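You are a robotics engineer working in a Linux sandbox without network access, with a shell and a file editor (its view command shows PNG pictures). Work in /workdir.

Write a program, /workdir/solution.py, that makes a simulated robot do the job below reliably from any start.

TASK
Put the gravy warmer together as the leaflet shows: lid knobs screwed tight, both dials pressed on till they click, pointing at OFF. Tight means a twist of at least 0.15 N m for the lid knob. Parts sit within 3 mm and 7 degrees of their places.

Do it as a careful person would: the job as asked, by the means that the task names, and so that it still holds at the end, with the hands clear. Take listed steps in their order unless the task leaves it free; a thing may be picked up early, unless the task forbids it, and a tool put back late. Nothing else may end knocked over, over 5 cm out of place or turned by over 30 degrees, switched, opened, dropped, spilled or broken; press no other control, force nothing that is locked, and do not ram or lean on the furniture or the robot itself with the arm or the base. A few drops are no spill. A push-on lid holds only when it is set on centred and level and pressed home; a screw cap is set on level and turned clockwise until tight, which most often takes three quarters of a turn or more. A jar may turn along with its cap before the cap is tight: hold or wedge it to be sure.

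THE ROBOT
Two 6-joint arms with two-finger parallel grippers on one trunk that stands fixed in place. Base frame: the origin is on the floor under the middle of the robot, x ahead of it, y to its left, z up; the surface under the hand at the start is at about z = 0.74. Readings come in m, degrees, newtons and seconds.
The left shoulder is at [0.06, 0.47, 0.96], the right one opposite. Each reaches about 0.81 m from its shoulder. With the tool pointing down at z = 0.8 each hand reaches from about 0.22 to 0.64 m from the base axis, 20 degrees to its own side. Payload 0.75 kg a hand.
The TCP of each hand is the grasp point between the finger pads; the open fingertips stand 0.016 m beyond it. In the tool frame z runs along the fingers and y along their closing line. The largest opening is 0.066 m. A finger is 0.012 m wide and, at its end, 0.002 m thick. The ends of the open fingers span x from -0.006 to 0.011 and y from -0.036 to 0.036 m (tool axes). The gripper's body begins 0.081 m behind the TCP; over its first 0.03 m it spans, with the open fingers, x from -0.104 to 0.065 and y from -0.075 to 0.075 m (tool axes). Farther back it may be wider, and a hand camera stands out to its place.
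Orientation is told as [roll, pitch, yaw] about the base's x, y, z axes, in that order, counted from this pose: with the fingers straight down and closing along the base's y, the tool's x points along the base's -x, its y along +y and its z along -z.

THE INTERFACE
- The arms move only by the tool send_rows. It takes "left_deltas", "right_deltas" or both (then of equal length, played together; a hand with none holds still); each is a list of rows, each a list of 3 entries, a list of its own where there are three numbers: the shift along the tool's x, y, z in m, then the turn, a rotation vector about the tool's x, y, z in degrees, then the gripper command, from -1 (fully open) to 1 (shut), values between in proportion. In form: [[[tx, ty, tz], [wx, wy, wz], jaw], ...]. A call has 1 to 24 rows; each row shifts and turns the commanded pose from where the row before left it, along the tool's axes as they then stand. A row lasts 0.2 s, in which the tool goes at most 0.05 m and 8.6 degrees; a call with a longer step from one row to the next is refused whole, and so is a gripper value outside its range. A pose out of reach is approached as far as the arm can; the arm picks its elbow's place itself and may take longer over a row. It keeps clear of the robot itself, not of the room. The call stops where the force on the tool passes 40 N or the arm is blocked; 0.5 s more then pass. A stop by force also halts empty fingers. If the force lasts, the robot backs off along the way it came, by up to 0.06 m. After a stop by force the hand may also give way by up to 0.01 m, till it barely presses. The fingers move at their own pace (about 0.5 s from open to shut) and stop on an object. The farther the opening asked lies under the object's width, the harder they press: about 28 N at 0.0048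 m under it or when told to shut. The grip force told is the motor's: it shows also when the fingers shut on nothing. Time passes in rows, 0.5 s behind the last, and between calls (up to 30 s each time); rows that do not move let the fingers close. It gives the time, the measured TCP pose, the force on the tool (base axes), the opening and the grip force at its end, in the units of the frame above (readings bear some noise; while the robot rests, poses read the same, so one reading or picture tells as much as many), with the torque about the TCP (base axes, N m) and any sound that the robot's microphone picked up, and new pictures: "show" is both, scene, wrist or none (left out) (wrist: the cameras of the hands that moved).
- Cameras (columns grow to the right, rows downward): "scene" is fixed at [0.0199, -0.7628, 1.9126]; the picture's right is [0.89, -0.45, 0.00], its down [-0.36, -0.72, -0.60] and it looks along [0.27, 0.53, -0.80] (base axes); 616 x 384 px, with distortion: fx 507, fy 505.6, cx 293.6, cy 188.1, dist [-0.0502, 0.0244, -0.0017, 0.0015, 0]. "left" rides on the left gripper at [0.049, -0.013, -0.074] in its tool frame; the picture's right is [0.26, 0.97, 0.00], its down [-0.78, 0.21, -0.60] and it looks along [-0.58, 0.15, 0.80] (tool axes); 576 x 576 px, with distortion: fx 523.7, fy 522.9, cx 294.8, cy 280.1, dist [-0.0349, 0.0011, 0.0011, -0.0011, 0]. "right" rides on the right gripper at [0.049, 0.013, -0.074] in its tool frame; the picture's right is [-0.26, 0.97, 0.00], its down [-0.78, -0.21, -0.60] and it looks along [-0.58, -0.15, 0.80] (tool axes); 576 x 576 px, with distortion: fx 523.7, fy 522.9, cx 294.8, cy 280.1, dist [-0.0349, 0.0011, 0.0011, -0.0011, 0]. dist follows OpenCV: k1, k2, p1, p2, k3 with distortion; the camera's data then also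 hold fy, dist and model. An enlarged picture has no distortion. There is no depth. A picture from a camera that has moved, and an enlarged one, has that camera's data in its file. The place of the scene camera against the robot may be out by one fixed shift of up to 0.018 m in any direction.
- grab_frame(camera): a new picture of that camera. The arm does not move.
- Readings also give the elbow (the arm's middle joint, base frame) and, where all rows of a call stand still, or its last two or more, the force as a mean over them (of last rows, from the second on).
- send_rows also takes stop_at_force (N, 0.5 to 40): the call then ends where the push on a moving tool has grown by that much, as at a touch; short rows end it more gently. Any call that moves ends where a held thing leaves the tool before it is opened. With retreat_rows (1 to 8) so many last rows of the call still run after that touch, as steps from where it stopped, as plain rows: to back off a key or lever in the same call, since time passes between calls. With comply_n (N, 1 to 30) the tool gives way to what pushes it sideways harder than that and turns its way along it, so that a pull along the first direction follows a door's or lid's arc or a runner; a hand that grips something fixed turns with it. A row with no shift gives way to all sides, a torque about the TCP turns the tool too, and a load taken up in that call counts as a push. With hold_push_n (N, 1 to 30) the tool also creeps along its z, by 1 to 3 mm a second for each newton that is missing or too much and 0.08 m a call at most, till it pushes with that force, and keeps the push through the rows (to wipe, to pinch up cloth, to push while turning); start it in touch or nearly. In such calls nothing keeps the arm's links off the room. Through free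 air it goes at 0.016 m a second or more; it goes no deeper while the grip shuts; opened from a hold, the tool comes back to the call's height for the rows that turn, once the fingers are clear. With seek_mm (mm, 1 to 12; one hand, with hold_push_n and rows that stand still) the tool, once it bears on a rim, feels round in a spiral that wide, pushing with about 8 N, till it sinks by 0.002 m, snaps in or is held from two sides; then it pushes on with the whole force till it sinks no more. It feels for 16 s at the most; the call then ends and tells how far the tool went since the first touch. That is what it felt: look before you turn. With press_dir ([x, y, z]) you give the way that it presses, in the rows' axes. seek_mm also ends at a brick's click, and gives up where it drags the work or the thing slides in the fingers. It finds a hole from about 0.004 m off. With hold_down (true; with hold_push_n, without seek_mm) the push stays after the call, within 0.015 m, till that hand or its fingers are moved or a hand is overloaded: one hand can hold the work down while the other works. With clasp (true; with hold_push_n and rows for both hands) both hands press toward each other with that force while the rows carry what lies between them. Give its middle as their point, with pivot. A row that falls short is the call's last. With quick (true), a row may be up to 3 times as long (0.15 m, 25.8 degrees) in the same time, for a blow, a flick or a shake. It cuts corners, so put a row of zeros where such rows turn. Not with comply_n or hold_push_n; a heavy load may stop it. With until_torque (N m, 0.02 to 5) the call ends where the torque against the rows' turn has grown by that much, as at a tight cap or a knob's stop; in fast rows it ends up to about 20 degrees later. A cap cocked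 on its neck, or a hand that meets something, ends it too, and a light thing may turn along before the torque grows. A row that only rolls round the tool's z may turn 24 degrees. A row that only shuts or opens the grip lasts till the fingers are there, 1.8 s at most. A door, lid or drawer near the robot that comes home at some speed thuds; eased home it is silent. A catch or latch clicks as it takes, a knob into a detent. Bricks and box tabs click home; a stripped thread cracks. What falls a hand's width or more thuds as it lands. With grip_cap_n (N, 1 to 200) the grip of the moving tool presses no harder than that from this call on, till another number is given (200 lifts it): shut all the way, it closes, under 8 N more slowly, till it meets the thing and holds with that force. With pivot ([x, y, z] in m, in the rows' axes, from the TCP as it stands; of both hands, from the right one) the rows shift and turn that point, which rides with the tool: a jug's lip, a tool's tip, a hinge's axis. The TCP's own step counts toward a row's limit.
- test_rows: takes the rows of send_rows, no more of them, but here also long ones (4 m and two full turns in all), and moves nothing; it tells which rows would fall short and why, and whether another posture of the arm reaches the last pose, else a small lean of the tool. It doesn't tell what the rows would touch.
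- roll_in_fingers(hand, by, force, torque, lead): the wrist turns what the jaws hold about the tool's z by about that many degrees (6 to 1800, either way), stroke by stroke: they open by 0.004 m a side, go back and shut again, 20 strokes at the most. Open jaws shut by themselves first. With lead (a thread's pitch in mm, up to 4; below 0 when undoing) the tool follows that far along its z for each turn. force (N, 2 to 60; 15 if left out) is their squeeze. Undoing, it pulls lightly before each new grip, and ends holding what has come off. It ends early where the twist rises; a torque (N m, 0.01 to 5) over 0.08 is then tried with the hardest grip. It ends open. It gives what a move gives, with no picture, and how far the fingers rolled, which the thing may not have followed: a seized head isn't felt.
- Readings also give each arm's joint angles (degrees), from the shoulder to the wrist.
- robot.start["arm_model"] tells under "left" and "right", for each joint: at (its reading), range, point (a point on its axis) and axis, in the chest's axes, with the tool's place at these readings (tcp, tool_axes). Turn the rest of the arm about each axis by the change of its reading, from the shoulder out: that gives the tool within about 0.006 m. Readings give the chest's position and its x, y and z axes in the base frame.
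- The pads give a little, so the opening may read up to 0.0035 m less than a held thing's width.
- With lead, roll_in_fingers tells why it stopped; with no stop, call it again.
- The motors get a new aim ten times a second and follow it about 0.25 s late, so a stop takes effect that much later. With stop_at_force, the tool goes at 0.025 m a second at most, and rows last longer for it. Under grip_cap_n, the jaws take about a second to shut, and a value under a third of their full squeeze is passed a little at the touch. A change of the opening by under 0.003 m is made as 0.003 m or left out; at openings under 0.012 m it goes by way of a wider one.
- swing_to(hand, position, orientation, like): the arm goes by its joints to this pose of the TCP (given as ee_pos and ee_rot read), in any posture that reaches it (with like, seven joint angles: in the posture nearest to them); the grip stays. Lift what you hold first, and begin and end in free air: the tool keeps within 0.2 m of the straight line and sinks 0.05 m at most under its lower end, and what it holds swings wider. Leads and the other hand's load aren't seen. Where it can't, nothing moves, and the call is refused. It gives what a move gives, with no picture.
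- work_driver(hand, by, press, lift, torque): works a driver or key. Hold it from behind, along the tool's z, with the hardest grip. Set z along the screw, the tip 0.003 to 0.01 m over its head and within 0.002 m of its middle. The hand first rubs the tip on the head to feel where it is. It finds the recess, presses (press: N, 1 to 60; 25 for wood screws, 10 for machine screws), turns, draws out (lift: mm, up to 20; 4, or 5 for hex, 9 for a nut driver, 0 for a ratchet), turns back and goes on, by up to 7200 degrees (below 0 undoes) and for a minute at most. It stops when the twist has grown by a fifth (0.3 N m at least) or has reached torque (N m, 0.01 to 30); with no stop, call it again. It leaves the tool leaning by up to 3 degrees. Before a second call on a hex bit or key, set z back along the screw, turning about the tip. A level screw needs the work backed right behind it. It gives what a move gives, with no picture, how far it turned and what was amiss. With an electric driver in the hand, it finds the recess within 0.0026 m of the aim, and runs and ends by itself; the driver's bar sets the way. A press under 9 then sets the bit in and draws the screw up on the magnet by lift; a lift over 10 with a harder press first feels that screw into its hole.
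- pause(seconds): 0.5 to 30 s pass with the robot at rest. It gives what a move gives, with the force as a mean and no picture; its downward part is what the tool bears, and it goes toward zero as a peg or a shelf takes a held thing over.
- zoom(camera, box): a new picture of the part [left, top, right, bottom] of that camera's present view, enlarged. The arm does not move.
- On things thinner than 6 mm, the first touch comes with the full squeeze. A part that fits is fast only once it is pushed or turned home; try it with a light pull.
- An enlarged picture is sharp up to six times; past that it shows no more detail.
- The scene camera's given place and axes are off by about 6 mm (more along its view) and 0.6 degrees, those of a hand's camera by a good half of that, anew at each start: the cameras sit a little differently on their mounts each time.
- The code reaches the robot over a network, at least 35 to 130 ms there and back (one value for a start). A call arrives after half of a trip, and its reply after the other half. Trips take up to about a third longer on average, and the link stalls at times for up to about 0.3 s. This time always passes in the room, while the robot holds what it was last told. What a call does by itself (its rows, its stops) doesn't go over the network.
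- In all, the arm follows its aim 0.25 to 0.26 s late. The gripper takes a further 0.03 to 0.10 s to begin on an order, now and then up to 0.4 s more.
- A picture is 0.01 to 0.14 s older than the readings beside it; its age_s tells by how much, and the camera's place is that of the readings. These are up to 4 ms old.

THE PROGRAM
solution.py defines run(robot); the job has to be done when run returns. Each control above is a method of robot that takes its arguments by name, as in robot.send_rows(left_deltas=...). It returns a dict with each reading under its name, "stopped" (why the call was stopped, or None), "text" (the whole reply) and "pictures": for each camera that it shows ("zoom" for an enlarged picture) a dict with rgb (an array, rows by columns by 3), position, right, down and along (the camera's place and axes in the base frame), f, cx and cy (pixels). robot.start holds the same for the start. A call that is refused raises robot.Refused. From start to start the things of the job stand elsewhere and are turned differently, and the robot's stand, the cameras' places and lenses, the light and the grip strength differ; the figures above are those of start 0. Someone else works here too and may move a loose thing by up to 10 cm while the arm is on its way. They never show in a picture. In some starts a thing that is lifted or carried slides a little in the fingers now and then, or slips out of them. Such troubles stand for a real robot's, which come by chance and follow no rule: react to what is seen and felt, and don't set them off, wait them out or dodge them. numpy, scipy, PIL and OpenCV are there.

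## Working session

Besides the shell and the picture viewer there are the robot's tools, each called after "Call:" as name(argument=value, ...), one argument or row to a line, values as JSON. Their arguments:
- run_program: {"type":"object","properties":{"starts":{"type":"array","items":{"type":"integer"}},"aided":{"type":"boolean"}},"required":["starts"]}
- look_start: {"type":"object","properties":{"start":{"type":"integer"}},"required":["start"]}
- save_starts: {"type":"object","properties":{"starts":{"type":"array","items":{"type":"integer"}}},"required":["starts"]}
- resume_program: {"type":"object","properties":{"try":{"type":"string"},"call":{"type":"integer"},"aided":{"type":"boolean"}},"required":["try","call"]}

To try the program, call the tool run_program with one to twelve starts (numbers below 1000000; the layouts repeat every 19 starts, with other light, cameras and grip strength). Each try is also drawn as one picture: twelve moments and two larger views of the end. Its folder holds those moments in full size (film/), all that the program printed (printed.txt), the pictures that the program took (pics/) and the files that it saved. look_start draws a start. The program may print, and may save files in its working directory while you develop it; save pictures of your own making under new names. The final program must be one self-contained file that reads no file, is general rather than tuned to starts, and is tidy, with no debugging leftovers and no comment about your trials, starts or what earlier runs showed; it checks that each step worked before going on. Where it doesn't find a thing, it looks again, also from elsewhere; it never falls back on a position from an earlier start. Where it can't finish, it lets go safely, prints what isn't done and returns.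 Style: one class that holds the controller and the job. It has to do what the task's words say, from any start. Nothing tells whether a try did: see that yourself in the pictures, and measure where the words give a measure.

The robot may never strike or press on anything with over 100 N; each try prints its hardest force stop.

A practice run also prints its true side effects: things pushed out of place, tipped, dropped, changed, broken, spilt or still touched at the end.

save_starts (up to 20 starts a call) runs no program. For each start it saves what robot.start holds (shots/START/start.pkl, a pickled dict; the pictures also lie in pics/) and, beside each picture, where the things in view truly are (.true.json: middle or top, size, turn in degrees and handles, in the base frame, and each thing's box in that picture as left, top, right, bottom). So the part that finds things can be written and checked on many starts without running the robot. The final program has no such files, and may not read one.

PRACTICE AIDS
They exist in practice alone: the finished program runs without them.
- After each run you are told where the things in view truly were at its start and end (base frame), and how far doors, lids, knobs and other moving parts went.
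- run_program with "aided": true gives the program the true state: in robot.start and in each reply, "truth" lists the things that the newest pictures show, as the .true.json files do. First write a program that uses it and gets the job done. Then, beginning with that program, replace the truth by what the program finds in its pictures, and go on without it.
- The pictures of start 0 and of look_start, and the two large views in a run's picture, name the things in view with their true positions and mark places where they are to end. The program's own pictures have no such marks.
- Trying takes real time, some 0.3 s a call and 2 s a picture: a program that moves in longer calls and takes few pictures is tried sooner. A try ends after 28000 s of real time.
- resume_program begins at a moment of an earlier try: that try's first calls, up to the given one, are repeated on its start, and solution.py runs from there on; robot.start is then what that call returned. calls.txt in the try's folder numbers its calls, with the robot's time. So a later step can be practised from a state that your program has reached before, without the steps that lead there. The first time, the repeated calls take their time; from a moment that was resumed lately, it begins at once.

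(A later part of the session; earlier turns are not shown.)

```bash
cd /workdir && python3 -c "
import json,pickle
for i in range(8,19):
    d=pickle.load(open(f'shots/{i}/start.pkl','rb'))
    print('---',i,d['left_ee_pos'],d['right_ee_pos'],d['pictures']['scene']['position'],d['pictures']['scene']['f'],d['pictures']['left']['f'])
    seen={}
    for c in ['scene','left','right']:
        for t in json.load(open(f'shots/{i}/pics/000_{c}.true.json'))['things']:
            seen.setdefault((t['name'],tuple(t.get('centre',[0,0,0]))),[t,''])[1]+=c[0]
    s=''
    for k in sorted(seen):
        t,c=seen[k]
        s+=' | %s %s %d'%(t['name'].replace('crock ','').replace('heat ',''),','.join('%d'%(x*1000) for x in k[1]),t.get('yaw',999))
        ex={a:b for a,b in t.items() if a not in('name','centre','size','yaw','tilt','foot_top_z','box')}
        if ex: s+=str(ex)
    print(s)
"
python3 -c "
import json,pickle,collections
S=collections.defaultdict(set)
for i in range(19):
    for c in ['scene','left','right']:
        for t in json.load(open(f'shots/{i}/pics/000_{c}.true.json'))['things']:
            if 'size' in t: S[t['name']].add(tuple(t['size'])+(t['tilt'],))
            else: print(i,t)
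for k in S: print(k,S[k])
"
```

```text
--- 8 [0.2819, 0.07, 1.0616] [0.3972, -0.337, 1.0445] [-0.1185  0.7588  1.8117] 500.7 523.7
 | blue napkin 496,-640,759 999{'corners': [[0.405, -0.606, 0.755], [0.42, -0.769, 0.753], [0.581, -0.662, 0.741], [0.571, -0.542, 0.75]], 'top_z': 0.808, 'own_corners': [[0.532, -0.535, 0.741], [0.586, -0.647, 0.741], [0.407, -0.721, 0.742], [0.48, -0.65, 0.784]], 'lies_open': 0.24} | cream crock 555,-297,790 -90 | lid 335,192,772 -56 | lid 402,-297,772 -90 | gravy warmer 542,-52,786 -89 | dial 282,353,755 -92 | dial 467,-425,761 -76 | knob collar 416,-517,745 107 | knob collar 531,353,757 -82 | left board 467,266,746 -82 | lid knob 456,343,765 -82 | lid knob 522,-503,753 -128 | red crock 546,238,790 -82 | right board 480,-335,746 -90
--- 9 [0.3647, 0.2051, 1.0361] [0.273, -0.0969, 1.0574] [ 0.3235 -0.721   1.4609] 403.8 523.7
 | cream crock 554,-145,790 -97 | lid 345,367,772 -138 | lid 376,-139,772 7 | gravy warmer 446,126,786 169 | dial 386,-241,761 -27 | dial 396,481,761 -52 | knob collar 371,-333,745 -15 | left board 478,435,746 -82 | lid knob 498,515,765 2 | lid knob 551,-306,753 -154 | red crock 535,357,790 -165 | right board 475,-173,746 -97
--- 10 [0.344, 0.0816, 1.0185] [0.4711, -0.3512, 1.0087] [-0.0193  0.9352  1.7929] 507.0 523.7
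 | blue napkin 446,-640,759 999{'corners': [[0.355, -0.606, 0.755], [0.37, -0.769, 0.753], [0.531, -0.662, 0.741], [0.521, -0.542, 0.75]], 'top_z': 0.808, 'own_corners': [[0.482, -0.535, 0.741], [0.536, -0.647, 0.741], [0.357, -0.721, 0.742], [0.43, -0.65, 0.784]], 'lies_open': 0.24} | cream crock 491,-302,790 -92 | lid 307,-300,772 158 | lid 365,233,772 100 | gravy warmer 426,-40,786 -94 | dial 257,401,755 146 | dial 409,-496,749 114 | knob collar 524,372,757 106 | knob collar 571,-170,745 -84 | left board 430,275,746 -90 | lid knob 430,353,765 -90 | lid knob 454,-409,765 -44 | red crock 593,255,788 88 | right board 414,-337,746 -92 | warmer leaflet 743,-66,873 -100
--- 11 [0.3819, 0.1691, 0.9859] [0.4345, -0.2751, 1.0198] [0.2135 0.5867 1.6046] 387.7 523.7
 | blue napkin 546,-590,759 999{'corners': [[0.455, -0.556, 0.755], [0.47, -0.719, 0.753], [0.631, -0.612, 0.741], [0.621, -0.492, 0.75]], 'top_z': 0.808, 'own_corners': [[0.582, -0.485, 0.741], [0.636, -0.597, 0.741], [0.457, -0.671, 0.742], [0.53, -0.6, 0.784]], 'lies_open': 0.24} | cream crock 602,-215,790 10 | lid 396,-238,772 -94 | lid 425,312,772 102 | gravy warmer 555,23,786 -91 | dial 410,-354,761 41 | dial 460,407,761 75 | knob collar 575,-464,745 -139 | knob collar 617,418,757 73 | left board 520,334,746 -92 | lid knob 518,-417,753 85 | lid knob 537,398,765 0 | red crock 594,293,790 -92 | right board 530,-285,746 -90
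--- 12 [0.3415, 0.0932, 1.0138] [0.4085, -0.2536, 1.0352] [ 0.1928 -0.6724  1.6638] 389.8 523.7
 | cream crock 452,-282,790 -91 | lid 299,-280,772 -91 | lid 311,244,772 -88 | gravy warmer 417,-13,786 -83 | dial 317,-393,761 44 | dial 325,402,756 -9 | knob collar 331,-472,745 -176 | knob collar 434,366,757 -166 | left board 388,284,746 -88 | lid knob 386,362,765 -88 | lid knob 480,-480,753 -173 | red crock 564,341,786 46 | right board 377,-319,746 -91 | warmer leaflet 688,-49,873 -80
--- 13 [0.3441, 0.0827, 0.9833] [0.3065, -0.1778, 1.1012] [-0.5269  0.8606  2.1109] 507.0 523.7
 | cream crock 593,-303,786 6 | lid 336,-241,772 -88 | lid 352,287,772 -90 | gravy warmer 443,20,786 -89 | dial 247,-345,755 -79 | dial 303,417,761 12 | knob collar 310,-451,745 -16 | knob collar 496,417,757 127 | left board 430,325,746 -90 | lid knob 425,422,765 88 | lid knob 436,-398,757 2 | red crock 596,308,788 -176 | right board 416,-276,746 -88 | warmer leaflet 740,-8,873 -89
--- 14 [0.3326, 0.1227, 1.0114] [0.2671, -0.113, 1.0642] [-0.0711  0.5791  1.996 ] 484.8 523.7
 | cream crock 611,-226,790 -90 | lid 405,-231,772 119 | lid 448,348,772 -87 | gravy warmer 557,67,786 -110 | dial 375,485,761 148 | dial 417,-357,761 134 | knob collar 606,435,757 96 | left board 524,389,746 -87 | lid knob 496,-410,753 176 | lid knob 520,467,765 -87 | red crock 609,338,790 -89 | right board 536,-264,746 -90
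--- 15 [0.3217, 0.1484, 1.013] [0.3132, -0.1655, 1.04] [-0.5658  0.9612  1.958 ] 507.0 523.7
 | cream crock 572,-236,790 92 | lid 343,-283,772 30 | lid 345,320,772 -158 | gravy warmer 485,4,786 168 | dial 370,493,756 165 | dial 392,-432,756 160 | knob collar 559,403,757 -104 | knob collar 562,-330,757 -150 | left board 467,345,746 -104 | lid knob 448,-438,753 -3 | lid knob 486,421,765 -104 | red crock 542,253,790 -16 | right board 490,-312,746 -90
--- 16 [0.3384, 0.104, 0.9849] [0.4244, -0.2576, 1.0234] [0.074  0.3967 1.6957] 395.1 523.7
 | blue napkin 546,-590,759 999{'corners': [[0.455, -0.556, 0.755], [0.47, -0.719, 0.753], [0.631, -0.612, 0.741], [0.621, -0.492, 0.75]], 'top_z': 0.808, 'own_corners': [[0.582, -0.485, 0.741], [0.636, -0.597, 0.741], [0.457, -0.671, 0.742], [0.53, -0.6, 0.784]], 'lies_open': 0.24} | cream crock 590,-218,790 -96 | lid 395,-198,772 -153 | lid 460,277,772 -83 | gravy warmer 528,52,786 0 | dial 334,-352,749 175 | dial 403,361,761 -77 | knob collar 581,420,757 -23 | knob collar 616,-447,745 84 | left board 532,324,746 -83 | lid knob 522,402,765 -83 | lid knob 528,-350,765 152 | red crock 611,296,790 -83 | right board 511,-248,746 -96
--- 17 [0.3313, 0.1257, 0.9847] [0.3109, -0.1702, 1.1054] [0.3518 0.8123 1.4512] 386.2 523.7
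 | cream crock 555,-247,790 -90 | lid 334,-267,772 57 | lid 407,315,772 -97 | gravy warmer 530,-3,786 -93 | dial 336,-404,756 -148 | dial 451,448,761 179 | knob collar 573,411,757 -97 | knob collar 720,-293,745 48 | left board 489,343,746 -97 | lid knob 429,-433,753 -24 | lid knob 499,420,765 -97 | red crock 559,296,790 -97 | right board 480,-285,746 -90
--- 18 [0.3385, 0.1031, 0.9849] [0.3376, -0.2475, 1.1089] [ 0.0476 -1.5165  1.754 ] 507.0 523.7
 | cream crock 559,-291,790 -91 | lid 390,250,772 -91 | lid 406,-290,772 -91 | gravy warmer 483,15,786 -172 | dial 308,371,755 47 | dial 353,-479,749 48 | knob collar 548,-495,745 165 | left board 469,286,746 -91 | lid knob 465,357,765 117 | lid knob 479,-494,753 109 | red crock 563,250,790 82 | right board 484,-328,746 -91
8 {'name': 'blue napkin', 'centre': [0.496, -0.64, 0.759], 'corners': [[0.405, -0.606, 0.755], [0.42, -0.769, 0.753], [0.581, -0.662, 0.741], [0.571, -0.542, 0.75]], 'top_z': 0.808, 'own_corners': [[0.532, -0.535, 0.741], [0.586, -0.647, 0.741], [0.407, -0.721, 0.742], [0.48, -0.65, 0.784]], 'lies_open': 0.24, 'box': [313, 64, 380, 101]}
8 {'name': 'blue napkin', 'centre': [0.496, -0.64, 0.759], 'corners': [[0.405, -0.606, 0.755], [0.42, -0.769, 0.753], [0.581, -0.662, 0.741], [0.571, -0.542, 0.75]], 'top_z': 0.808, 'own_corners': [[0.532, -0.535, 0.741], [0.586, -0.647, 0.741], [0.407, -0.721, 0.742], [0.48, -0.65, 0.784]], 'lies_open': 0.24}
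8 {'name': 'blue napkin', 'centre': [0.496, -0.64, 0.759], 'corners': [[0.405, -0.606, 0.755], [0.42, -0.769, 0.753], [0.581, -0.662, 0.741], [0.571, -0.542, 0.75]], 'top_z': 0.808, 'own_corners': [[0.532, -0.535, 0.741], [0.586, -0.647, 0.741], [0.407, -0.721, 0.742], [0.48, -0.65, 0.784]], 'lies_open': 0.24, 'box': [-5, 135, 127, 302]}
10 {'name': 'blue napkin', 'centre': [0.446, -0.64, 0.759], 'corners': [[0.355, -0.606, 0.755], [0.37, -0.769, 0.753], [0.531, -0.662, 0.741], [0.521, -0.542, 0.75]], 'top_z': 0.808, 'own_corners': [[0.482, -0.535, 0.741], [0.536, -0.647, 0.741], [0.357, -0.721, 0.742], [0.43, -0.65, 0.784]], 'lies_open': 0.24, 'box': [347, 53, 402, 87]}
10 {'name': 'blue napkin', 'centre': [0.446, -0.64, 0.759], 'corners': [[0.355, -0.606, 0.755], [0.37, -0.769, 0.753], [0.531, -0.662, 0.741], [0.521, -0.542, 0.75]], 'top_z': 0.808, 'own_corners': [[0.482, -0.535, 0.741], [0.536, -0.647, 0.741], [0.357, -0.721, 0.742], [0.43, -0.65, 0.784]], 'lies_open': 0.24}
10 {'name': 'blue napkin', 'centre': [0.446, -0.64, 0.759], 'corners': [[0.355, -0.606, 0.755], [0.37, -0.769, 0.753], [0.531, -0.662, 0.741], [0.521, -0.542, 0.75]], 'top_z': 0.808, 'own_corners': [[0.482, -0.535, 0.741], [0.536, -0.647, 0.741], [0.357, -0.721, 0.742], [0.43, -0.65, 0.784]], 'lies_open': 0.24, 'box': [-5, 117, 52, 215]}
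11 {'name': 'blue napkin', 'centre': [0.546, -0.59, 0.759], 'corners': [[0.455, -0.556, 0.755], [0.47, -0.719, 0.753], [0.631, -0.612, 0.741], [0.621, -0.492, 0.75]], 'top_z': 0.808, 'own_corners': [[0.582, -0.485, 0.741], [0.636, -0.597, 0.741], [0.457, -0.671, 0.742], [0.53, -0.6, 0.784]], 'lies_open': 0.24, 'box': [325, 48, 388, 85]}
11 {'name': 'blue napkin', 'centre': [0.546, -0.59, 0.759], 'corners': [[0.455, -0.556, 0.755], [0.47, -0.719, 0.753], [0.631, -0.612, 0.741], [0.621, -0.492, 0.75]], 'top_z': 0.808, 'own_corners': [[0.582, -0.485, 0.741], [0.636, -0.597, 0.741], [0.457, -0.671, 0.742], [0.53, -0.6, 0.784]], 'lies_open': 0.24}
11 {'name': 'blue napkin', 'centre': [0.546, -0.59, 0.759], 'corners': [[0.455, -0.556, 0.755], [0.47, -0.719, 0.753], [0.631, -0.612, 0.741], [0.621, -0.492, 0.75]], 'top_z': 0.808, 'own_corners': [[0.582, -0.485, 0.741], [0.636, -0.597, 0.741], [0.457, -0.671, 0.742], [0.53, -0.6, 0.784]], 'lies_open': 0.24, 'box': [-5, 224, 38, 398]}
16 {'name': 'blue napkin', 'centre': [0.546, -0.59, 0.759], 'corners': [[0.455, -0.556, 0.755], [0.47, -0.719, 0.753], [0.631, -0.612, 0.741], [0.621, -0.492, 0.75]], 'top_z': 0.808, 'own_corners': [[0.582, -0.485, 0.741], [0.636, -0.597, 0.741], [0.457, -0.671, 0.742], [0.53, -0.6, 0.784]], 'lies_open': 0.24, 'box': [370, 89, 438, 126]}
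16 {'name': 'blue napkin', 'centre': [0.546, -0.59, 0.759], 'corners': [[0.455, -0.556, 0.755], [0.47, -0.719, 0.753], [0.631, -0.612, 0.741], [0.621, -0.492, 0.75]], 'top_z': 0.808, 'own_corners': [[0.582, -0.485, 0.741], [0.636, -0.597, 0.741], [0.457, -0.671, 0.742], [0.53, -0.6, 0.784]], 'lies_open': 0.24}
16 {'name': 'blue napkin', 'centre': [0.546, -0.59, 0.759], 'corners': [[0.455, -0.556, 0.755], [0.47, -0.719, 0.753], [0.631, -0.612, 0.741], [0.621, -0.492, 0.75]], 'top_z': 0.808, 'own_corners': [[0.582, -0.485, 0.741], [0.636, -0.597, 0.741], [0.457, -0.671, 0.742], [0.53, -0.6, 0.784]], 'lies_open': 0.24, 'box': [-5, 226, 19, 311]}
gravy warmer {(0.3, 0.196, 0.093, 0)}
red crock {(0.12, 0.12, 0.077, 10), (0.12, 0.12, 0.077, 0), (0.12, 0.12, 0.077, 12), (0.12, 0.12, 0.077, 13)}
crock lid {(0.108, 0.108, 0.041, 0), (0.108, 0.108, 0.041, 13), (0.108, 0.108, 0.041, 14)}
cream crock {(0.12, 0.12, 0.077, 10), (0.12, 0.12, 0.077, 0)}
knob collar {(0.027, 0.028, 0.01, 0)}
heat dial {(0.03, 0.029, 0.018, 31), (0.03, 0.029, 0.018, 34), (0.03, 0.029, 0.018, 30), (0.03, 0.029, 0.018, 88), (0.03, 0.029, 0.018, 43), (0.03, 0.029, 0.018, 33), (0.03, 0.029, 0.018, 0), (0.03, 0.029, 0.018, 90), (0.03, 0.029, 0.018, 35), (0.03, 0.029, 0.018, 32), (0.03, 0.029, 0.018, 38), (0.03, 0.029, 0.018, 89)}
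lid knob {(0.034, 0.033, 0.026, 3), (0.034, 0.033, 0.026, 90), (0.034, 0.033, 0.026, 180), (0.034, 0.033, 0.026, 0)}
left crock board {(0.22, 0.3, 0.012, 0)}
right crock board {(0.22, 0.3, 0.012, 0)}
warmer leaflet {(0.42, 0.193, 0.265, 0)}
```

```bash
cd /workdir && python3 -c "
import json,pickle
for i in range(19):
    seen={}
    for c in ['scene','left','right']:
        for t in json.load(open(f'shots/{i}/pics/000_{c}.true.json'))['things']:
            seen.setdefault((t['name'],tuple(t.get('centre',[0,0,0]))),[t,''])[1]+=c[0]
    print(i,[(t['name'],t['centre'],t['tilt'],t['foot_top_z']) for t,c in seen.values() if t.get('tilt',0)!=0])
"
cat > solution.py <<'E'
import numpy as np
from PIL import Image
def run(robot):
    s=robot.start
    print([k for k in s], dir(robot))
    r=robot.zoom(camera='scene',box=[275,15,450,180])
    print(r['text'], {k:(v if k!='rgb' else v.shape) for k,v in r['pictures']['zoom'].items()})
    for b in ([280,20,370,110],[355,50,445,140],[280,70,370,160],[345,90,435,180]):
        r=robot.zoom(camera='scene',box=b)
    print(r.get('truth'))
E
```

```text
0 []
1 [('red crock', [0.646, 0.386, 0.786], 10, [0.736, 0.836])]
2 [('cream crock', [0.699, -0.342, 0.787], 10, [0.737, 0.836]), ('heat dial', [0.448, 0.458, 0.756], 38, [0.736, 0.776]), ('heat dial', [0.478, -0.444, 0.755], 32, [0.739, 0.772])]
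3 [('crock lid', [0.317, 0.305, 0.772], 14, [0.734, 0.81])]
4 []
5 [('heat dial', [0.392, -0.373, 0.756], 33, [0.738, 0.774])]
6 [('crock lid', [0.446, 0.175, 0.772], 13, [0.736, 0.807])]
7 [('cream crock', [0.62, -0.202, 0.786], 10, [0.737, 0.836]), ('heat dial', [0.393, 0.548, 0.755], 31, [0.74, 0.77])]
8 [('heat dial', [0.282, 0.353, 0.755], 89, [0.734, 0.776])]
9 [('lid knob', [0.551, -0.306, 0.753], 3, [0.739, 0.767])]
10 [('red crock', [0.593, 0.255, 0.788], 13, [0.737, 0.84]), ('heat dial', [0.257, 0.401, 0.755], 88, [0.74, 0.77])]
11 []
12 [('red crock', [0.564, 0.341, 0.786], 10, [0.734, 0.839]), ('heat dial', [0.325, 0.402, 0.756], 35, [0.739, 0.773])]
13 [('red crock', [0.596, 0.308, 0.788], 12, [0.737, 0.839]), ('cream crock', [0.593, -0.303, 0.786], 10, [0.737, 0.835]), ('lid knob', [0.436, -0.398, 0.757], 90, [0.734, 0.779]), ('heat dial', [0.247, -0.345, 0.755], 90, [0.74, 0.769])]
14 []
15 [('heat dial', [0.37, 0.493, 0.756], 34, [0.74, 0.771]), ('heat dial', [0.392, -0.432, 0.756], 32, [0.738, 0.773])]
16 []
17 [('heat dial', [0.336, -0.404, 0.756], 43, [0.736, 0.777])]
18 [('heat dial', [0.308, 0.371, 0.755], 30, [0.737, 0.773]), ('lid knob', [0.479, -0.494, 0.753], 180, [0.74, 0.766])]
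```

Call:
run_program(
  starts=[4],
  aided=true,
)

```text
start 4: the program ran to its end; ended at 0 s after 5 calls; force stops 0; side effects: none; picture: runs/002_start4/film.png
truly, at the start (base frame, m): gravy warmer middle [0.409, 0.07, 0.786], turned -113.0 degrees; red crock middle [0.505, 0.337, 0.79], turned -90.0 degrees; crock lid middle [0.352, 0.337, 0.772], turned -90.0 degrees; knob collar middle [0.523, 0.455, 0.757], turned -30.0 degrees; cream crock middle [0.505, -0.197, 0.79], turned -90.0 degrees; crock lid middle [0.352, -0.197, 0.772], turned -90.0 degrees; knob collar middle [0.548, -0.291, 0.757], turned -159.0 degrees; lid knob middle [0.415, 0.467, 0.765], turned -26.0 degrees; lid knob middle [0.504, -0.391, 0.753], turned -136.0 degrees; heat dial middle [0.38, -0.329, 0.761], turned -102.0 degrees; right crock board middle [0.43, -0.235, 0.746], turned -90.0 degrees; left crock board middle [0.43, 0.375, 0.746], turned -90.0 degrees; warmer leaflet middle [0.756, 0.11, 0.873], turned -97.0 degrees
truly, at the end (base frame, m): gravy warmer middle [0.409, 0.07, 0.786], turned -113.0 degrees; red crock middle [0.505, 0.337, 0.79], turned -90.0 degrees; crock lid middle [0.352, 0.337, 0.772], turned -90.0 degrees; knob collar middle [0.523, 0.455, 0.757], turned -30.0 degrees; cream crock middle [0.505, -0.197, 0.79], turned -90.0 degrees; crock lid middle [0.352, -0.197, 0.772], turned -90.0 degrees; knob collar middle [0.548, -0.291, 0.757], turned -159.0 degrees; lid knob middle [0.415, 0.467, 0.765], turned -26.0 degrees; lid knob middle [0.504, -0.391, 0.753], turned -136.0 degrees; heat dial middle [0.38, -0.329, 0.761], turned -102.0 degrees; right crock board middle [0.43, -0.235, 0.746], turned -90.0 degrees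; left crock board middle [0.43, 0.375, 0.746], turned -90.0 degrees; warmer leaflet middle [0.756, 0.11, 0.873], turned -97.0 degrees
_ge__', '__getattr__', '__getattribute__', '__getstate__', '__gt__', '__hash__', '__init__', '__init_subclass__', '__le__', '__lt__', '__module__', '__ne__', '__new__', '__reduce__', '__reduce_ex__', '__repr__', '__setattr__', '__sizeof__', '__static_attributes__', '__str__', '__subclasshook__', '__weakref__', '_answer', '_n', 'start']
2.31 times; it has an f, cx and cy of its own {'position': array([ 0.007 , -0.0499,  2.2281]), 'right': array([ 0.4624, -0.8867,  0.    ]), 'down': array([-0.8395, -0.4378, -0.3218]), 'along': array([ 0.2854,  0.1488, -0.9468]), 'f': 1171.4, 'cx': 147.7, 'cy': 403.6, 'age_s': 0.085, 'rgb': (385, 616, 3)}
[{'name': 'gravy warmer', 'centre': [0.409, 0.07, 0.786], 'size': [0.3, 0.196, 0.093], 'yaw': -113.0, 'tilt': 0, 'foot_top_z': [0.74, 0.833]}, {'name': 'red crock', 'centre': [0.505, 0.337, 0.79], 'size': [0.12, 0.12, 0.077], 'yaw': -90.0, 'tilt': 0, 'foot_top_z': [0.752, 0.829]}, {'name': 'crock lid', 'centre': [0.352, 0.337, 0.772], 'size': [0.108, 0.108, 0.041], 'yaw': -90.0, 'tilt': 0, 'foot_top_z': [0.752, 0.793]}, {'name': 'knob collar', 'centre': [0.523, 0.455, 0.757], 'size': [0.027, 0.028, 0.01], 'yaw': -30.0, 'tilt': 0, 'foot_top_z': [0.752, 0.762]}, {'name': 'cream crock', 'centre': [0.505, -0.197, 0.79], 'size': [0.12, 0.12, 0.077], 'yaw': -90.0, 'tilt': 0, 'foot_top_z': [0.752, 0.829]}, {'name': 'crock lid', 'centre': [0.352, -0.197, 0.772], 'size': [0.108, 0.108, 0.041], 'yaw': -90.0, 'tilt': 0, 'foot_top_z': [0.752, 0.793]}, {'name': 'knob collar', 'centre': [0.548, -0.291, 0.757], 'size': [0.027, 0.028, 0.01], 'yaw': -159.0, 'tilt': 0, 'foot_top_z': [0.752, 0.762]}, {'name': 'lid knob', 'centre':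 [0.415, 0.467, 0.765], 'size': [0.034, 0.033, 0.026], 'yaw': -26.0, 'tilt': 0, 'foot_top_z': [0.752, 0.777]}, {'name': 'lid knob', 'centre': [0.504, -0.391, 0.753], 'size': [0.034, 0.033, 0.026], 'yaw': -136.0, 'tilt': 0, 'foot_top_z': [0.74, 0.765]}, {'name': 'heat dial', 'centre': [0.38, -0.329, 0.761], 'size': [0.03, 0.029, 0.018], 'yaw': -102.0, 'tilt': 0, 'foot_top_z': [0.752, 0.769]}, {'name': 'right crock board', 'centre': [0.43, -0.235, 0.746], 'size': [0.22, 0.3, 0.012], 'yaw': -90.0, 'tilt': 0, 'foot_top_z': [0.74, 0.752]}, {'name': 'left crock board', 'centre': [0.43, 0.375, 0.746], 'size': [0.22, 0.3, 0.012], 'yaw': -90.0, 'tilt': 0, 'foot_top_z': [0.74, 0.752]}, {'name': 'warmer leaflet', 'centre': [0.756, 0.11, 0.873], 'size': [0.42, 0.193, 0.265], 'yaw': -97.0, 'tilt': 0, 'foot_top_z': [0.74, 1.005]}]
```

```bash
cd /workdir && ls -R runs; cat runs/002_start4/calls.txt; python3 -c "
from PIL import Image
import glob
f=sorted(glob.glob('runs/002_start4/pics/*zoom*.png'))
print([Image.open(x).size for x in f])
W=Image.new('RGB',(1232,1160))
for j,x in enumerate(f):
    W.paste(Image.open(x),((j%2)*616,(j//2)*386))
W.save('v/z.png')
"
```

```text
runs:
002_start4

runs/002_start4:
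calls.txt
film
film.png
pics
printed.txt
solution.py

runs/002_start4/film:
00_0s.png
01_0s.png
02_0s.png
03_0s.png
04_0s.png
05_0s.png
06_0s.png
07_0s.png
08_0s.png
09_0s.png
10_0s.png
11_0s.png

runs/002_start4/pics:
000_left.json
000_left.png
000_right.json
000_right.png
000_scene.json
000_scene.png
001_zoom.json
001_zoom.png
002_zoom.json
002_zoom.png
003_zoom.json
003_zoom.png
004_zoom.json
004_zoom.png
005_zoom.json
005_zoom.png
1 0.1 s zoom
2 0.2 s zoom
3 0.2 s zoom
4 0.3 s zoom
5 0.4 s zoom
[(616, 385), (616, 385), (616, 385), (616, 385), (616, 385)]
```

View /workdir/v/z.png

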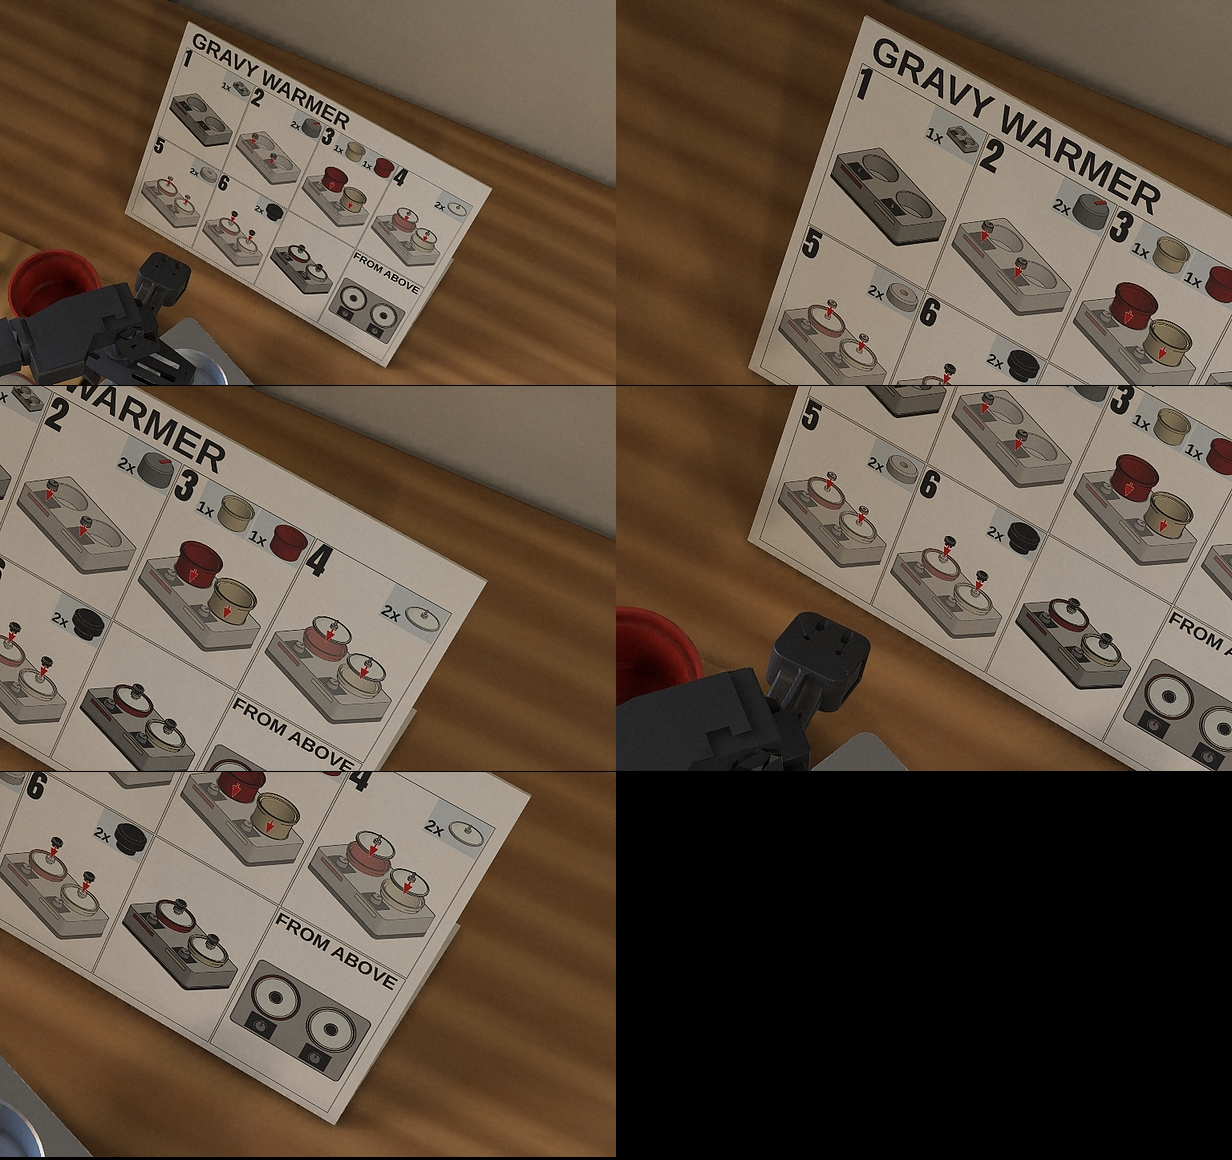

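View /workdir/runs/002_start4/film.png

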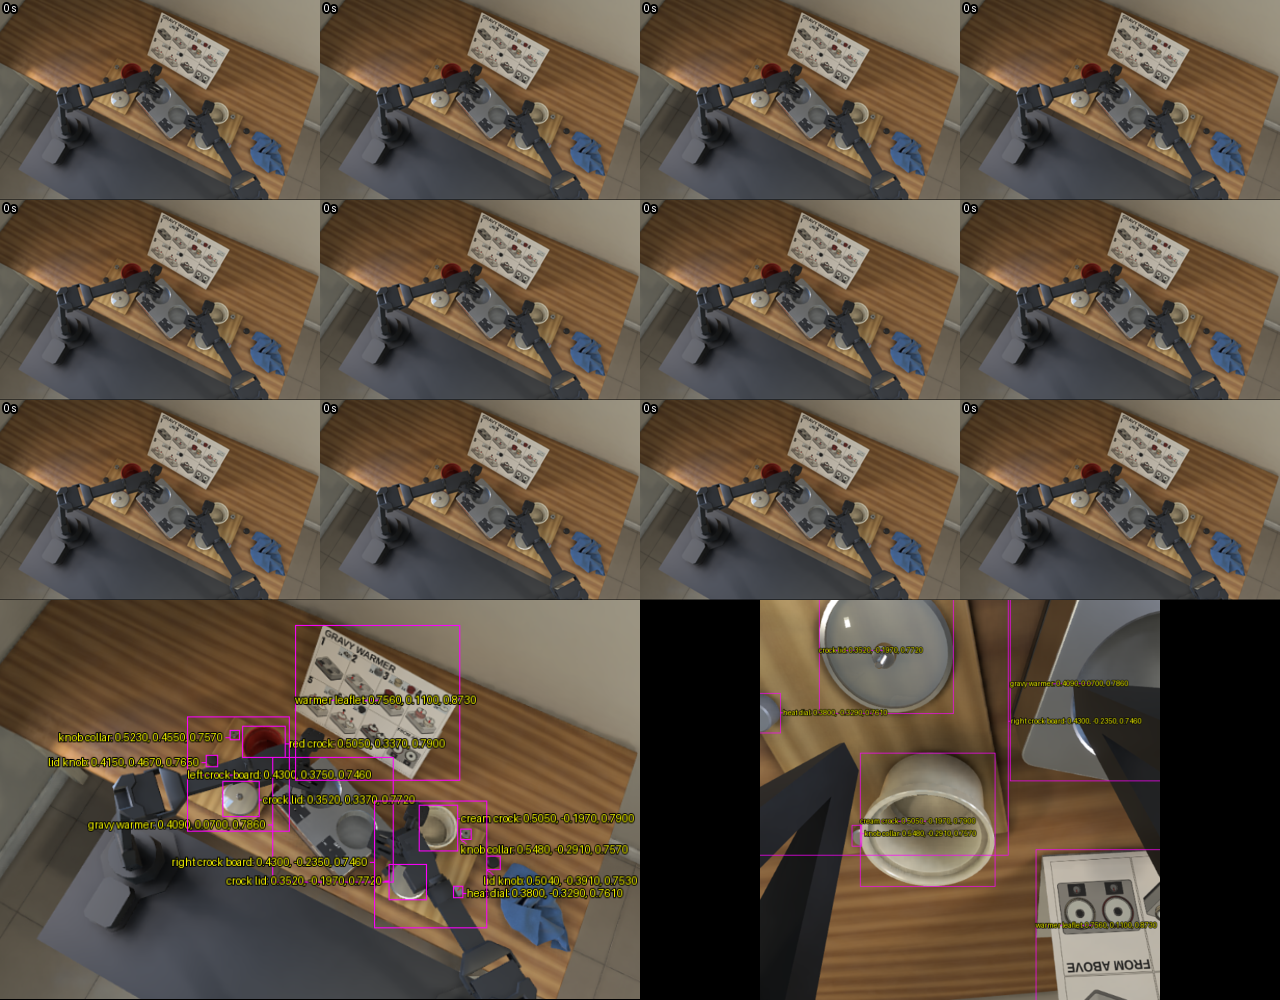

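```bash
mkdir -p /workdir/dev && cd /workdir && cat > dev/x_base.py <<'E'
import numpy as np, pickle, time
from scipy.spatial.transform import Rotation as Rot
R0=np.diag([-1.,1,-1])
def rpy2R(r): return Rot.from_euler('xyz',r,degrees=True).as_matrix()@R0
def R2rpy(R): return Rot.from_matrix(R@R0).as_euler('xyz',degrees=True)
def rv(v): return Rot.from_rotvec(v,degrees=True).as_matrix()
def tool(az,tilt,roll=0):
    # az: heading of hand's front; tilt>0: fingers lean forward
    return rv([0,0,az])@rv([0,-tilt,0])@R0@rv([0,0,roll])
class X:
    def __init__(s,robot):
        s.r=robot; s.last=robot.start; s.log=[]; s.truth={}
        s.cmd={h:s.pose(h) for h in('left','right')}
        s.jaw={'left':-1,'right':-1}
        s.note(robot.start,'start')
    def note(s,r,tag):
        d={k:v for k,v in r.items() if k!='pictures'}
        d['pictures']={c:{k:v for k,v in p.items() if k!='rgb'} for c,p in r.get('pictures',{}).items()}
        d['tag']=tag; d['cmd']=dict(s.cmd); s.log.append(d)
        if 'left_ee_pos' in r: s.last=r
        for t in r.get('truth',[]) or []:
            s.truth[(t['name'],'left' if t['centre'][1]>0.05 else 'right')]=t
            s.truth[t['name']]=t
        return r
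    def save(s): pickle.dump(s.log,open('log.pkl','wb'))
    def pose(s,h): return np.array(s.last[h+'_ee_pos']),rpy2R(s.last[h+'_ee_rot'])
    def rows(s,h,p,R,jaw=None,step=.04,ang=8,hold=0):
        if jaw is not None: s.jaw[h]=jaw
        p0,Ra=s.cmd[h]; p=np.array(p,float)
        w=Rot.from_matrix(Ra.T@R).as_rotvec(degrees=True)
        n=max(1,int(np.ceil(max(np.linalg.norm(p-p0)/step,np.linalg.norm(w)/ang))))
        rows=[[((Ra@rv(w*i/n)).T@(p-p0)/n).tolist(),(w/n).tolist(),s.jaw[h]] for i in range(n)]
        rows+=[[[0,0,0],[0,0,0],s.jaw[h]]]*hold
        s.cmd[h]=(p,R)
        return rows
    def go(s,h,p,R,jaw=None,step=.04,ang=8,hold=0,tag='',quiet=False,**kw):
        rows=s.rows(h,p,R,jaw,step,ang,hold)
        for i in range(0,len(rows),24):
            r=s.note(s.r.send_rows(**{h+'_deltas':rows[i:i+24]},**kw),tag)
            if r['stopped']: print('STOP',r['stopped']); break
        pm,Rm=s.pose(h)
        if not quiet: print(tag,h,'t=%.1f'%r['time'],'err',np.round((pm-p)*1000,1),np.round(Rot.from_matrix(Rm@R.T).as_rotvec(degrees=True),1),'F',r[h+'_wrist_force'],'T',r[h+'_torque'],'w',r[h+'_width'],r[h+'_gripper_force'],'q',r[h+'_joint angles'])
        return r
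    def pic(s,c,tag=''): return s.note(s.r.grab_frame(camera=c),tag)
    def zoom(s,c,box,tag=''): return s.note(s.r.zoom(camera=c,box=[int(b) for b in box]),tag)
def proj(c,P):
    d=np.asarray(P)-c['position']; z=d@c['along']
    return np.array([c['cx']+c['f']*(d@c['right'])/z,c['cy']+c.get('fy',c['f'])*(d@c['down'])/z])
def azim(h,p): return np.degrees(np.arctan2(p[1]-(.47 if h=='left' else -.47),p[0]-.06))
E
cat > dev/x1.py <<'E'
def run(robot):
    x=X(robot); t0=time.time()
    h='right'
    for name,pos,dist in [('dial',[.38,-.329,.761],.04),('collar',[.548,-.291,.757],.09),('knob',[.504,-.391,.753],.04),('lid',[.352,-.197,.772],.06),('crock',[.505,-.197,.80],.12)]:
        pos=np.array(pos)
        for tilt in (0,35):
            R=tool(azim(h,pos),tilt)
            x.go(h,pos+[0,0,.16],R,tag=name)
            r=x.go(h,pos-R[:,2]*dist-R[:,0]*dist*.4,R,tag=name,hold=2)
            c=x.pic(h,name)
            if name=='dial' and tilt==0: print(r['text']); print(c['text'],list(c))
        x.go(h,pos+[0,0,.16],R,tag=name)
    print('real',time.time()-t0)
    x.save()
E
cat dev/x_base.py dev/x1.py > solution.py
```

```text
(no output)
```

Call:
run_program(
  starts=[4],
  aided=true,
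)

```text
start 4: the program ran to its end; ended at 38 s after 35 calls; force stops 0; side effects: none; picture: runs/003_start4/film.png
truly, at the start (base frame, m): gravy warmer middle [0.409, 0.07, 0.786], turned -113.0 degrees; red crock middle [0.505, 0.337, 0.79], turned -90.0 degrees; crock lid middle [0.352, 0.337, 0.772], turned -90.0 degrees; knob collar middle [0.523, 0.455, 0.757], turned -30.0 degrees; cream crock middle [0.505, -0.197, 0.79], turned -90.0 degrees; crock lid middle [0.352, -0.197, 0.772], turned -90.0 degrees; knob collar middle [0.548, -0.291, 0.757], turned -159.0 degrees; lid knob middle [0.415, 0.467, 0.765], turned -26.0 degrees; lid knob middle [0.504, -0.391, 0.753], turned -136.0 degrees; heat dial middle [0.38, -0.329, 0.761], turned -102.0 degrees; right crock board middle [0.43, -0.235, 0.746], turned -90.0 degrees; left crock board middle [0.43, 0.375, 0.746], turned -90.0 degrees; warmer leaflet middle [0.756, 0.11, 0.873], turned -97.0 degrees
truly, at the end (base frame, m): gravy warmer middle [0.409, 0.07, 0.786], turned -113.0 degrees; red crock middle [0.505, 0.337, 0.79], turned -90.0 degrees; crock lid middle [0.352, 0.337, 0.772], turned -90.0 degrees; knob collar middle [0.523, 0.455, 0.757], turned -30.0 degrees; cream crock middle [0.505, -0.197, 0.79], turned -90.0 degrees; crock lid middle [0.352, -0.197, 0.772], turned -90.0 degrees; lid knob middle [0.415, 0.467, 0.765], turned -26.0 degrees; heat dial middle [0.38, -0.329, 0.761], turned -102.0 degrees; right crock board middle [0.43, -0.235, 0.746], turned -90.0 degrees; left crock board middle [0.43, 0.375, 0.746], turned -90.0 degrees; warmer leaflet middle [0.756, 0.11, 0.873], turned -97.0 degrees; blue napkin middle [0.446, -0.54, 0.759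], its own corners [[0.482, -0.434, 0.741], [0.536, -0.547, 0.741], [0.358, -0.621, 0.742], [0.43, -0.55, 0.784]], 24% lying open
 15.1, 0.0, 107.7, 2.6, 22.1, -2.3]
collar right t=15.0 err [-0.3  0.5 34.1] [-0.   2.2  0.3] F [-0.1, 0.1, -7.8] T [0.11, -0.13, 0.0] w 0.066 0.0 q [19.8, 14.9, 0.0, 97.9, 1.8, 34.5, -1.6]
knob right t=16.6 err [ 1.8  3.2 54.7] [ 1.1 -0.3  0.2] F [-13.6, -2.9, -2.7] T [0.07, -0.16, 0.03] w 0.066 0.1 q [10.0, 19.6, 0.0, 81.0, 1.0, 78.9, -0.5]
knob right t=18.3 err [ 5.7  4.9 58.9] [ 0.9 -0.6 -0.2] F [4.2, -0.4, 4.0] T [-0.04, 0.24, 0.02] w 0.066 0.0 q [10.2, 30.6, 0.0, 86.5, 0.9, 62.3, -0.2]
knob right t=20.0 err [ 6.4  2.9 43.4] [ 0.7  1.7 -0.1] F [12.4, 2.2, -0.2] T [-0.04, 0.22, 0.02] w 0.066 0.0 q [10.0, 3.7, 0.0, 112.5, 1.6, 30.5, -0.8]
knob right t=21.6 err [ 7.3  4.2 58.5] [ 1.1 -0.4 -0.2] F [2.0, 0.6, 4.6] T [-0.06, 0.26, 0.03] w 0.066 0.0 q [10.2, 13.9, 0.0, 123.6, 4.7, 6.9, -3.9]
knob right t=22.9 err [ 1.3  3.8 36.4] [0.5 1.9 0.2] F [0.2, 0.7, -6.7] T [0.09, -0.15, -0.01] w 0.066 0.0 q [10.2, 3.5, 0.0, 114.1, 1.6, 29.3, -1.0]
lid right t=24.8 err [ 3.9 -1.2 54.9] [ 0.5 -0.2 -0.5] F [-8.0, -8.7, -3.7] T [0.06, -0.18, 0.0] w 0.066 0.1 q [42.5, 9.1, 0.0, 92.5, 0.2, 77.9, -0.2]
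lid right t=26.4 err [ 6.8  3.1 61. ] [ 0.8 -0.4 -0.4] F [1.3, 0.6, 4.1] T [-0.2, 0.15, 0.06] w 0.066 0.0 q [42.7, 19.7, 0.0, 95.8, 0.3, 63.6, -0.3]
lid right t=28.1 err [ 6.2  4.1 47.1] [-0.6  0.7 -0.1] F [8.4, 7.0, 1.0] T [-0.16, 0.11, -0.02] w 0.066 0.0 q [42.9, -7.5, 0.0, 121.2, 0.2, 32.2, -0.2]
lid right t=29.7 err [ 4.7  4.1 60.3] [ 0.9 -0.8 -0.2] F [0.4, 1.0, 5.6] T [-0.23, 0.17, 0.01] w 0.066 0.1 q [43.0, -1.1, 0.0, 134.1, 0.6, 10.8, -0.4]
lid right t=30.9 err [ 1.6  0.3 40.3] [-0.6  0.9 -0.1] F [0.4, 0.7, -7.2] T [0.13, -0.12, -0.04] w 0.066 0.0 q [42.8, -7.8, 0.0, 122.9, 0.5, 31.1, -0.5]
crock right t=32.5 err [ 1.2  3.  54.8] [ 0.7 -0.   0.4] F [-16.5, -10.9, -7.1] T [0.11, 0.0, 0.02] w 0.066 0.1 q [31.5, 36.9, 0.0, 43.5, 0.6, 99.3, -0.3]
crock right t=33.6 err [-5.8 -2.  62.3] [0.5 0.1 0.4] F [-8.6, -5.3, -1.1] T [0.15, -0.18, 0.07] w 0.066 0.0 q [31.5, 55.4, 0.0, 15.0, 0.6, 109.4, -0.2]
crock right t=35.4 err [-1.1 -2.  47.6] [-0.7  1.7 -0.2] F [12.0, 6.3, 1.9] T [-0.04, 0.13, 0.02] w 0.066 0.1 q [31.3, 11.5, 0.0, 91.4, 0.4, 44.0, -0.2]
crock right t=36.8 err [-2.7 -2.5 50. ] [-0.2  1.4 -0.2] F [11.9, 6.3, 0.5] T [-0.17, 0.21, -0.01] w 0.066 0.0 q [31.2, 7.5, 0.0, 103.6, 0.9, 35.3, -0.5]
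crock right t=37.8 err [-6.4 -4.6 60.6] [ 0.7  0.1 -0.2] F [-9.9, -6.4, -3.8] T [0.07, -0.15, -0.01] w 0.066 0.1 q [31.2, 8.9, 0.0, 93.3, 0.9, 42.5, -0.4]
real 30.84703803062439
```

```bash
cd /workdir; ls runs runs/003*/pics; cat runs/003*/printed.txt
```

```text
runs:
002_start4
003_start4

runs/003_start4/pics:
000_left.json
000_left.png
000_right.json
000_right.png
000_scene.json
000_scene.png
003_right.json
003_right.png
007_right.json
007_right.png
012_right.json
012_right.png
015_right.json
015_right.png
020_right.json
020_right.png
024_right.json
024_right.png
028_right.json
028_right.png
032_right.json
032_right.png
037_right.json
037_right.png
040_right.json
040_right.png
dial right t=1.8 err [-0.2  3.8 -3.2] [ 0.1  1.2 -0.2] F [11.4, 5.1, -0.8] T [-0.02, 0.24, -0.04] w 0.066 0.1 q [24.0, 5.3, 0.0, 111.6, 0.7, 64.1, 0.1]
dial right t=3.6 err [3.5 3.8 5.1] [ 0.7 -0.4 -0.3] F [-0.9, -0.1, 4.6] T [-0.11, 0.2, 0.0] w 0.066 0.1 q [23.8, 20.1, 0.0, 115.8, 0.7, 43.4, -0.2]
time: 3.6
left_ee_pos: [0.3826, 0.1691, 0.9857]
left_ee_rot: [0.6, 0.5, 0.0]
left_wrist_force: [-2.7, 3.3, -1.8]
left_mean force: [-1.9, 2.15, -1.85]
left_torque: [-0.23, -0.13, -0.03]
left_width: 0.066
left_gripper_force: 0.1
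left_joint angles: [43.0, 17.5, 0.0, 80.7, 0.0, 82.6, 43.0]
left_elbow: [0.1678, 0.3698, 1.2279]
right_ee_pos: [0.3981, -0.3187, 0.8061]
right_ee_rot: [0.5, -0.7, 23.5]
right_wrist_force: [-0.9, -0.1, 4.6]
right_mean force: [1.04, 0.46, 4.07]
right_torque: [-0.11, 0.2, 0.0]
right_width: 0.066
right_gripper_force: 0.1
right_joint angles: [23.8, 20.1, 0.0, 115.8, 0.7, 43.4, -0.2]
right_elbow: [0.2062, -0.4061, 1.221]
right joints allow a turn about the tool's z of: [170.0, -170.0]
chest position: [-0.0, -0.0001, 0.96]
chest axes: [[1.0, 0.0, 0.0], [0.0, 1.0, 0.0], [0.0, 0.0, 1.0]]
taken ['stopped', 'text', 'taken', 'truth', 'pictures']
dial right t=5.3 err [ 1.9  2.  -4.3] [0.2 1.2 0.3] F [8.0, 5.7, -1.3] T [-0.1, 0.2, 0.03] w 0.066 0.2 q [23.5, -10.6, 0.0, 138.3, 2.5, 18.3, -2.5]
dial right t=6.4 err [ 9.3  5.1 59.4] [ 0.8 -0.5 -0.1] F [2.6, -0.8, 5.6] T [-0.08, 0.24, 0.04] w 0.066 0.2 q [23.7, -1.7, 0.0, 144.1, 12.1, 1.9, -11.9]
dial right t=7.9 err [ 1.4  2.5 45.1] [ 0.   1.2 -0. ] F [1.4, -0.8, -7.5] T [0.1, -0.13, 0.0] w 0.066 0.0 q [23.9, -16.6, 0.0, 132.8, 0.5, 29.9, 0.0]
collar right t=9.5 err [ 2.8  0.9 55.9] [ 0.9 -0.2  0.4] F [-16.7, -5.2, -4.8] T [-0.02, -0.08, 0.05] w 0.066 0.0 q [19.8, 35.1, 0.0, 54.7, 0.8, 89.8, -0.7]
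collar right t=10.8 err [ 3.   1.3 54.5] [0.6 0.5 0.1] F [-20.0, -7.4, -2.9] T [-0.02, 0.25, 0.03] w 0.066 0.0 q [19.9, 47.2, 0.0, 46.3, 0.7, 86.8, -0.4]
collar right t=12.5 err [ 4.9  2.8 40.4] [0.1 2.  0.1] F [12.9, 5.0, -0.8] T [-0.09, 0.14, 0.02] w 0.066 0.0 q [20.0, 15.4, 0.0, 95.9, 1.4, 35.7, -0.9]
collar right t=13.9 err [ 4.9  2.6 57.3] [0.9 0.  0.2] F [3.7, 2.1, 4.0] T [-0.08, 0.26, 0.02] w 0.066 0.0 q [19.8, 15.1, 0.0, 107.7, 2.6, 22.1, -2.3]
collar right t=15.0 err [-0.3  0.5 34.1] [-0.   2.2  0.3] F [-0.1, 0.1, -7.8] T [0.11, -0.13, 0.0] w 0.066 0.0 q [19.8, 14.9, 0.0, 97.9, 1.8, 34.5, -1.6]
knob right t=16.6 err [ 1.8  3.2 54.7] [ 1.1 -0.3  0.2] F [-13.6, -2.9, -2.7] T [0.07, -0.16, 0.03] w 0.066 0.1 q [10.0, 19.6, 0.0, 81.0, 1.0, 78.9, -0.5]
knob right t=18.3 err [ 5.7  4.9 58.9] [ 0.9 -0.6 -0.2] F [4.2, -0.4, 4.0] T [-0.04, 0.24, 0.02] w 0.066 0.0 q [10.2, 30.6, 0.0, 86.5, 0.9, 62.3, -0.2]
knob right t=20.0 err [ 6.4  2.9 43.4] [ 0.7  1.7 -0.1] F [12.4, 2.2, -0.2] T [-0.04, 0.22, 0.02] w 0.066 0.0 q [10.0, 3.7, 0.0, 112.5, 1.6, 30.5, -0.8]
knob right t=21.6 err [ 7.3  4.2 58.5] [ 1.1 -0.4 -0.2] F [2.0, 0.6, 4.6] T [-0.06, 0.26, 0.03] w 0.066 0.0 q [10.2, 13.9, 0.0, 123.6, 4.7, 6.9, -3.9]
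knob right t=22.9 err [ 1.3  3.8 36.4] [0.5 1.9 0.2] F [0.2, 0.7, -6.7] T [0.09, -0.15, -0.01] w 0.066 0.0 q [10.2, 3.5, 0.0, 114.1, 1.6, 29.3, -1.0]
lid right t=24.8 err [ 3.9 -1.2 54.9] [ 0.5 -0.2 -0.5] F [-8.0, -8.7, -3.7] T [0.06, -0.18, 0.0] w 0.066 0.1 q [42.5, 9.1, 0.0, 92.5, 0.2, 77.9, -0.2]
lid right t=26.4 err [ 6.8  3.1 61. ] [ 0.8 -0.4 -0.4] F [1.3, 0.6, 4.1] T [-0.2, 0.15, 0.06] w 0.066 0.0 q [42.7, 19.7, 0.0, 95.8, 0.3, 63.6, -0.3]
lid right t=28.1 err [ 6.2  4.1 47.1] [-0.6  0.7 -0.1] F [8.4, 7.0, 1.0] T [-0.16, 0.11, -0.02] w 0.066 0.0 q [42.9, -7.5, 0.0, 121.2, 0.2, 32.2, -0.2]
lid right t=29.7 err [ 4.7  4.1 60.3] [ 0.9 -0.8 -0.2] F [0.4, 1.0, 5.6] T [-0.23, 0.17, 0.01] w 0.066 0.1 q [43.0, -1.1, 0.0, 134.1, 0.6, 10.8, -0.4]
lid right t=30.9 err [ 1.6  0.3 40.3] [-0.6  0.9 -0.1] F [0.4, 0.7, -7.2] T [0.13, -0.12, -0.04] w 0.066 0.0 q [42.8, -7.8, 0.0, 122.9, 0.5, 31.1, -0.5]
crock right t=32.5 err [ 1.2  3.  54.8] [ 0.7 -0.   0.4] F [-16.5, -10.9, -7.1] T [0.11, 0.0, 0.02] w 0.066 0.1 q [31.5, 36.9, 0.0, 43.5, 0.6, 99.3, -0.3]
crock right t=33.6 err [-5.8 -2.  62.3] [0.5 0.1 0.4] F [-8.6, -5.3, -1.1] T [0.15, -0.18, 0.07] w 0.066 0.0 q [31.5, 55.4, 0.0, 15.0, 0.6, 109.4, -0.2]
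crock right t=35.4 err [-1.1 -2.  47.6] [-0.7  1.7 -0.2] F [12.0, 6.3, 1.9] T [-0.04, 0.13, 0.02] w 0.066 0.1 q [31.3, 11.5, 0.0, 91.4, 0.4, 44.0, -0.2]
crock right t=36.8 err [-2.7 -2.5 50. ] [-0.2  1.4 -0.2] F [11.9, 6.3, 0.5] T [-0.17, 0.21, -0.01] w 0.066 0.0 q [31.2, 7.5, 0.0, 103.6, 0.9, 35.3, -0.5]
crock right t=37.8 err [-6.4 -4.6 60.6] [ 0.7  0.1 -0.2] F [-9.9, -6.4, -3.8] T [0.07, -0.15, -0.01] w 0.066 0.1 q [31.2, 8.9, 0.0, 93.3, 0.9, 42.5, -0.4]
real 30.84703803062439
```

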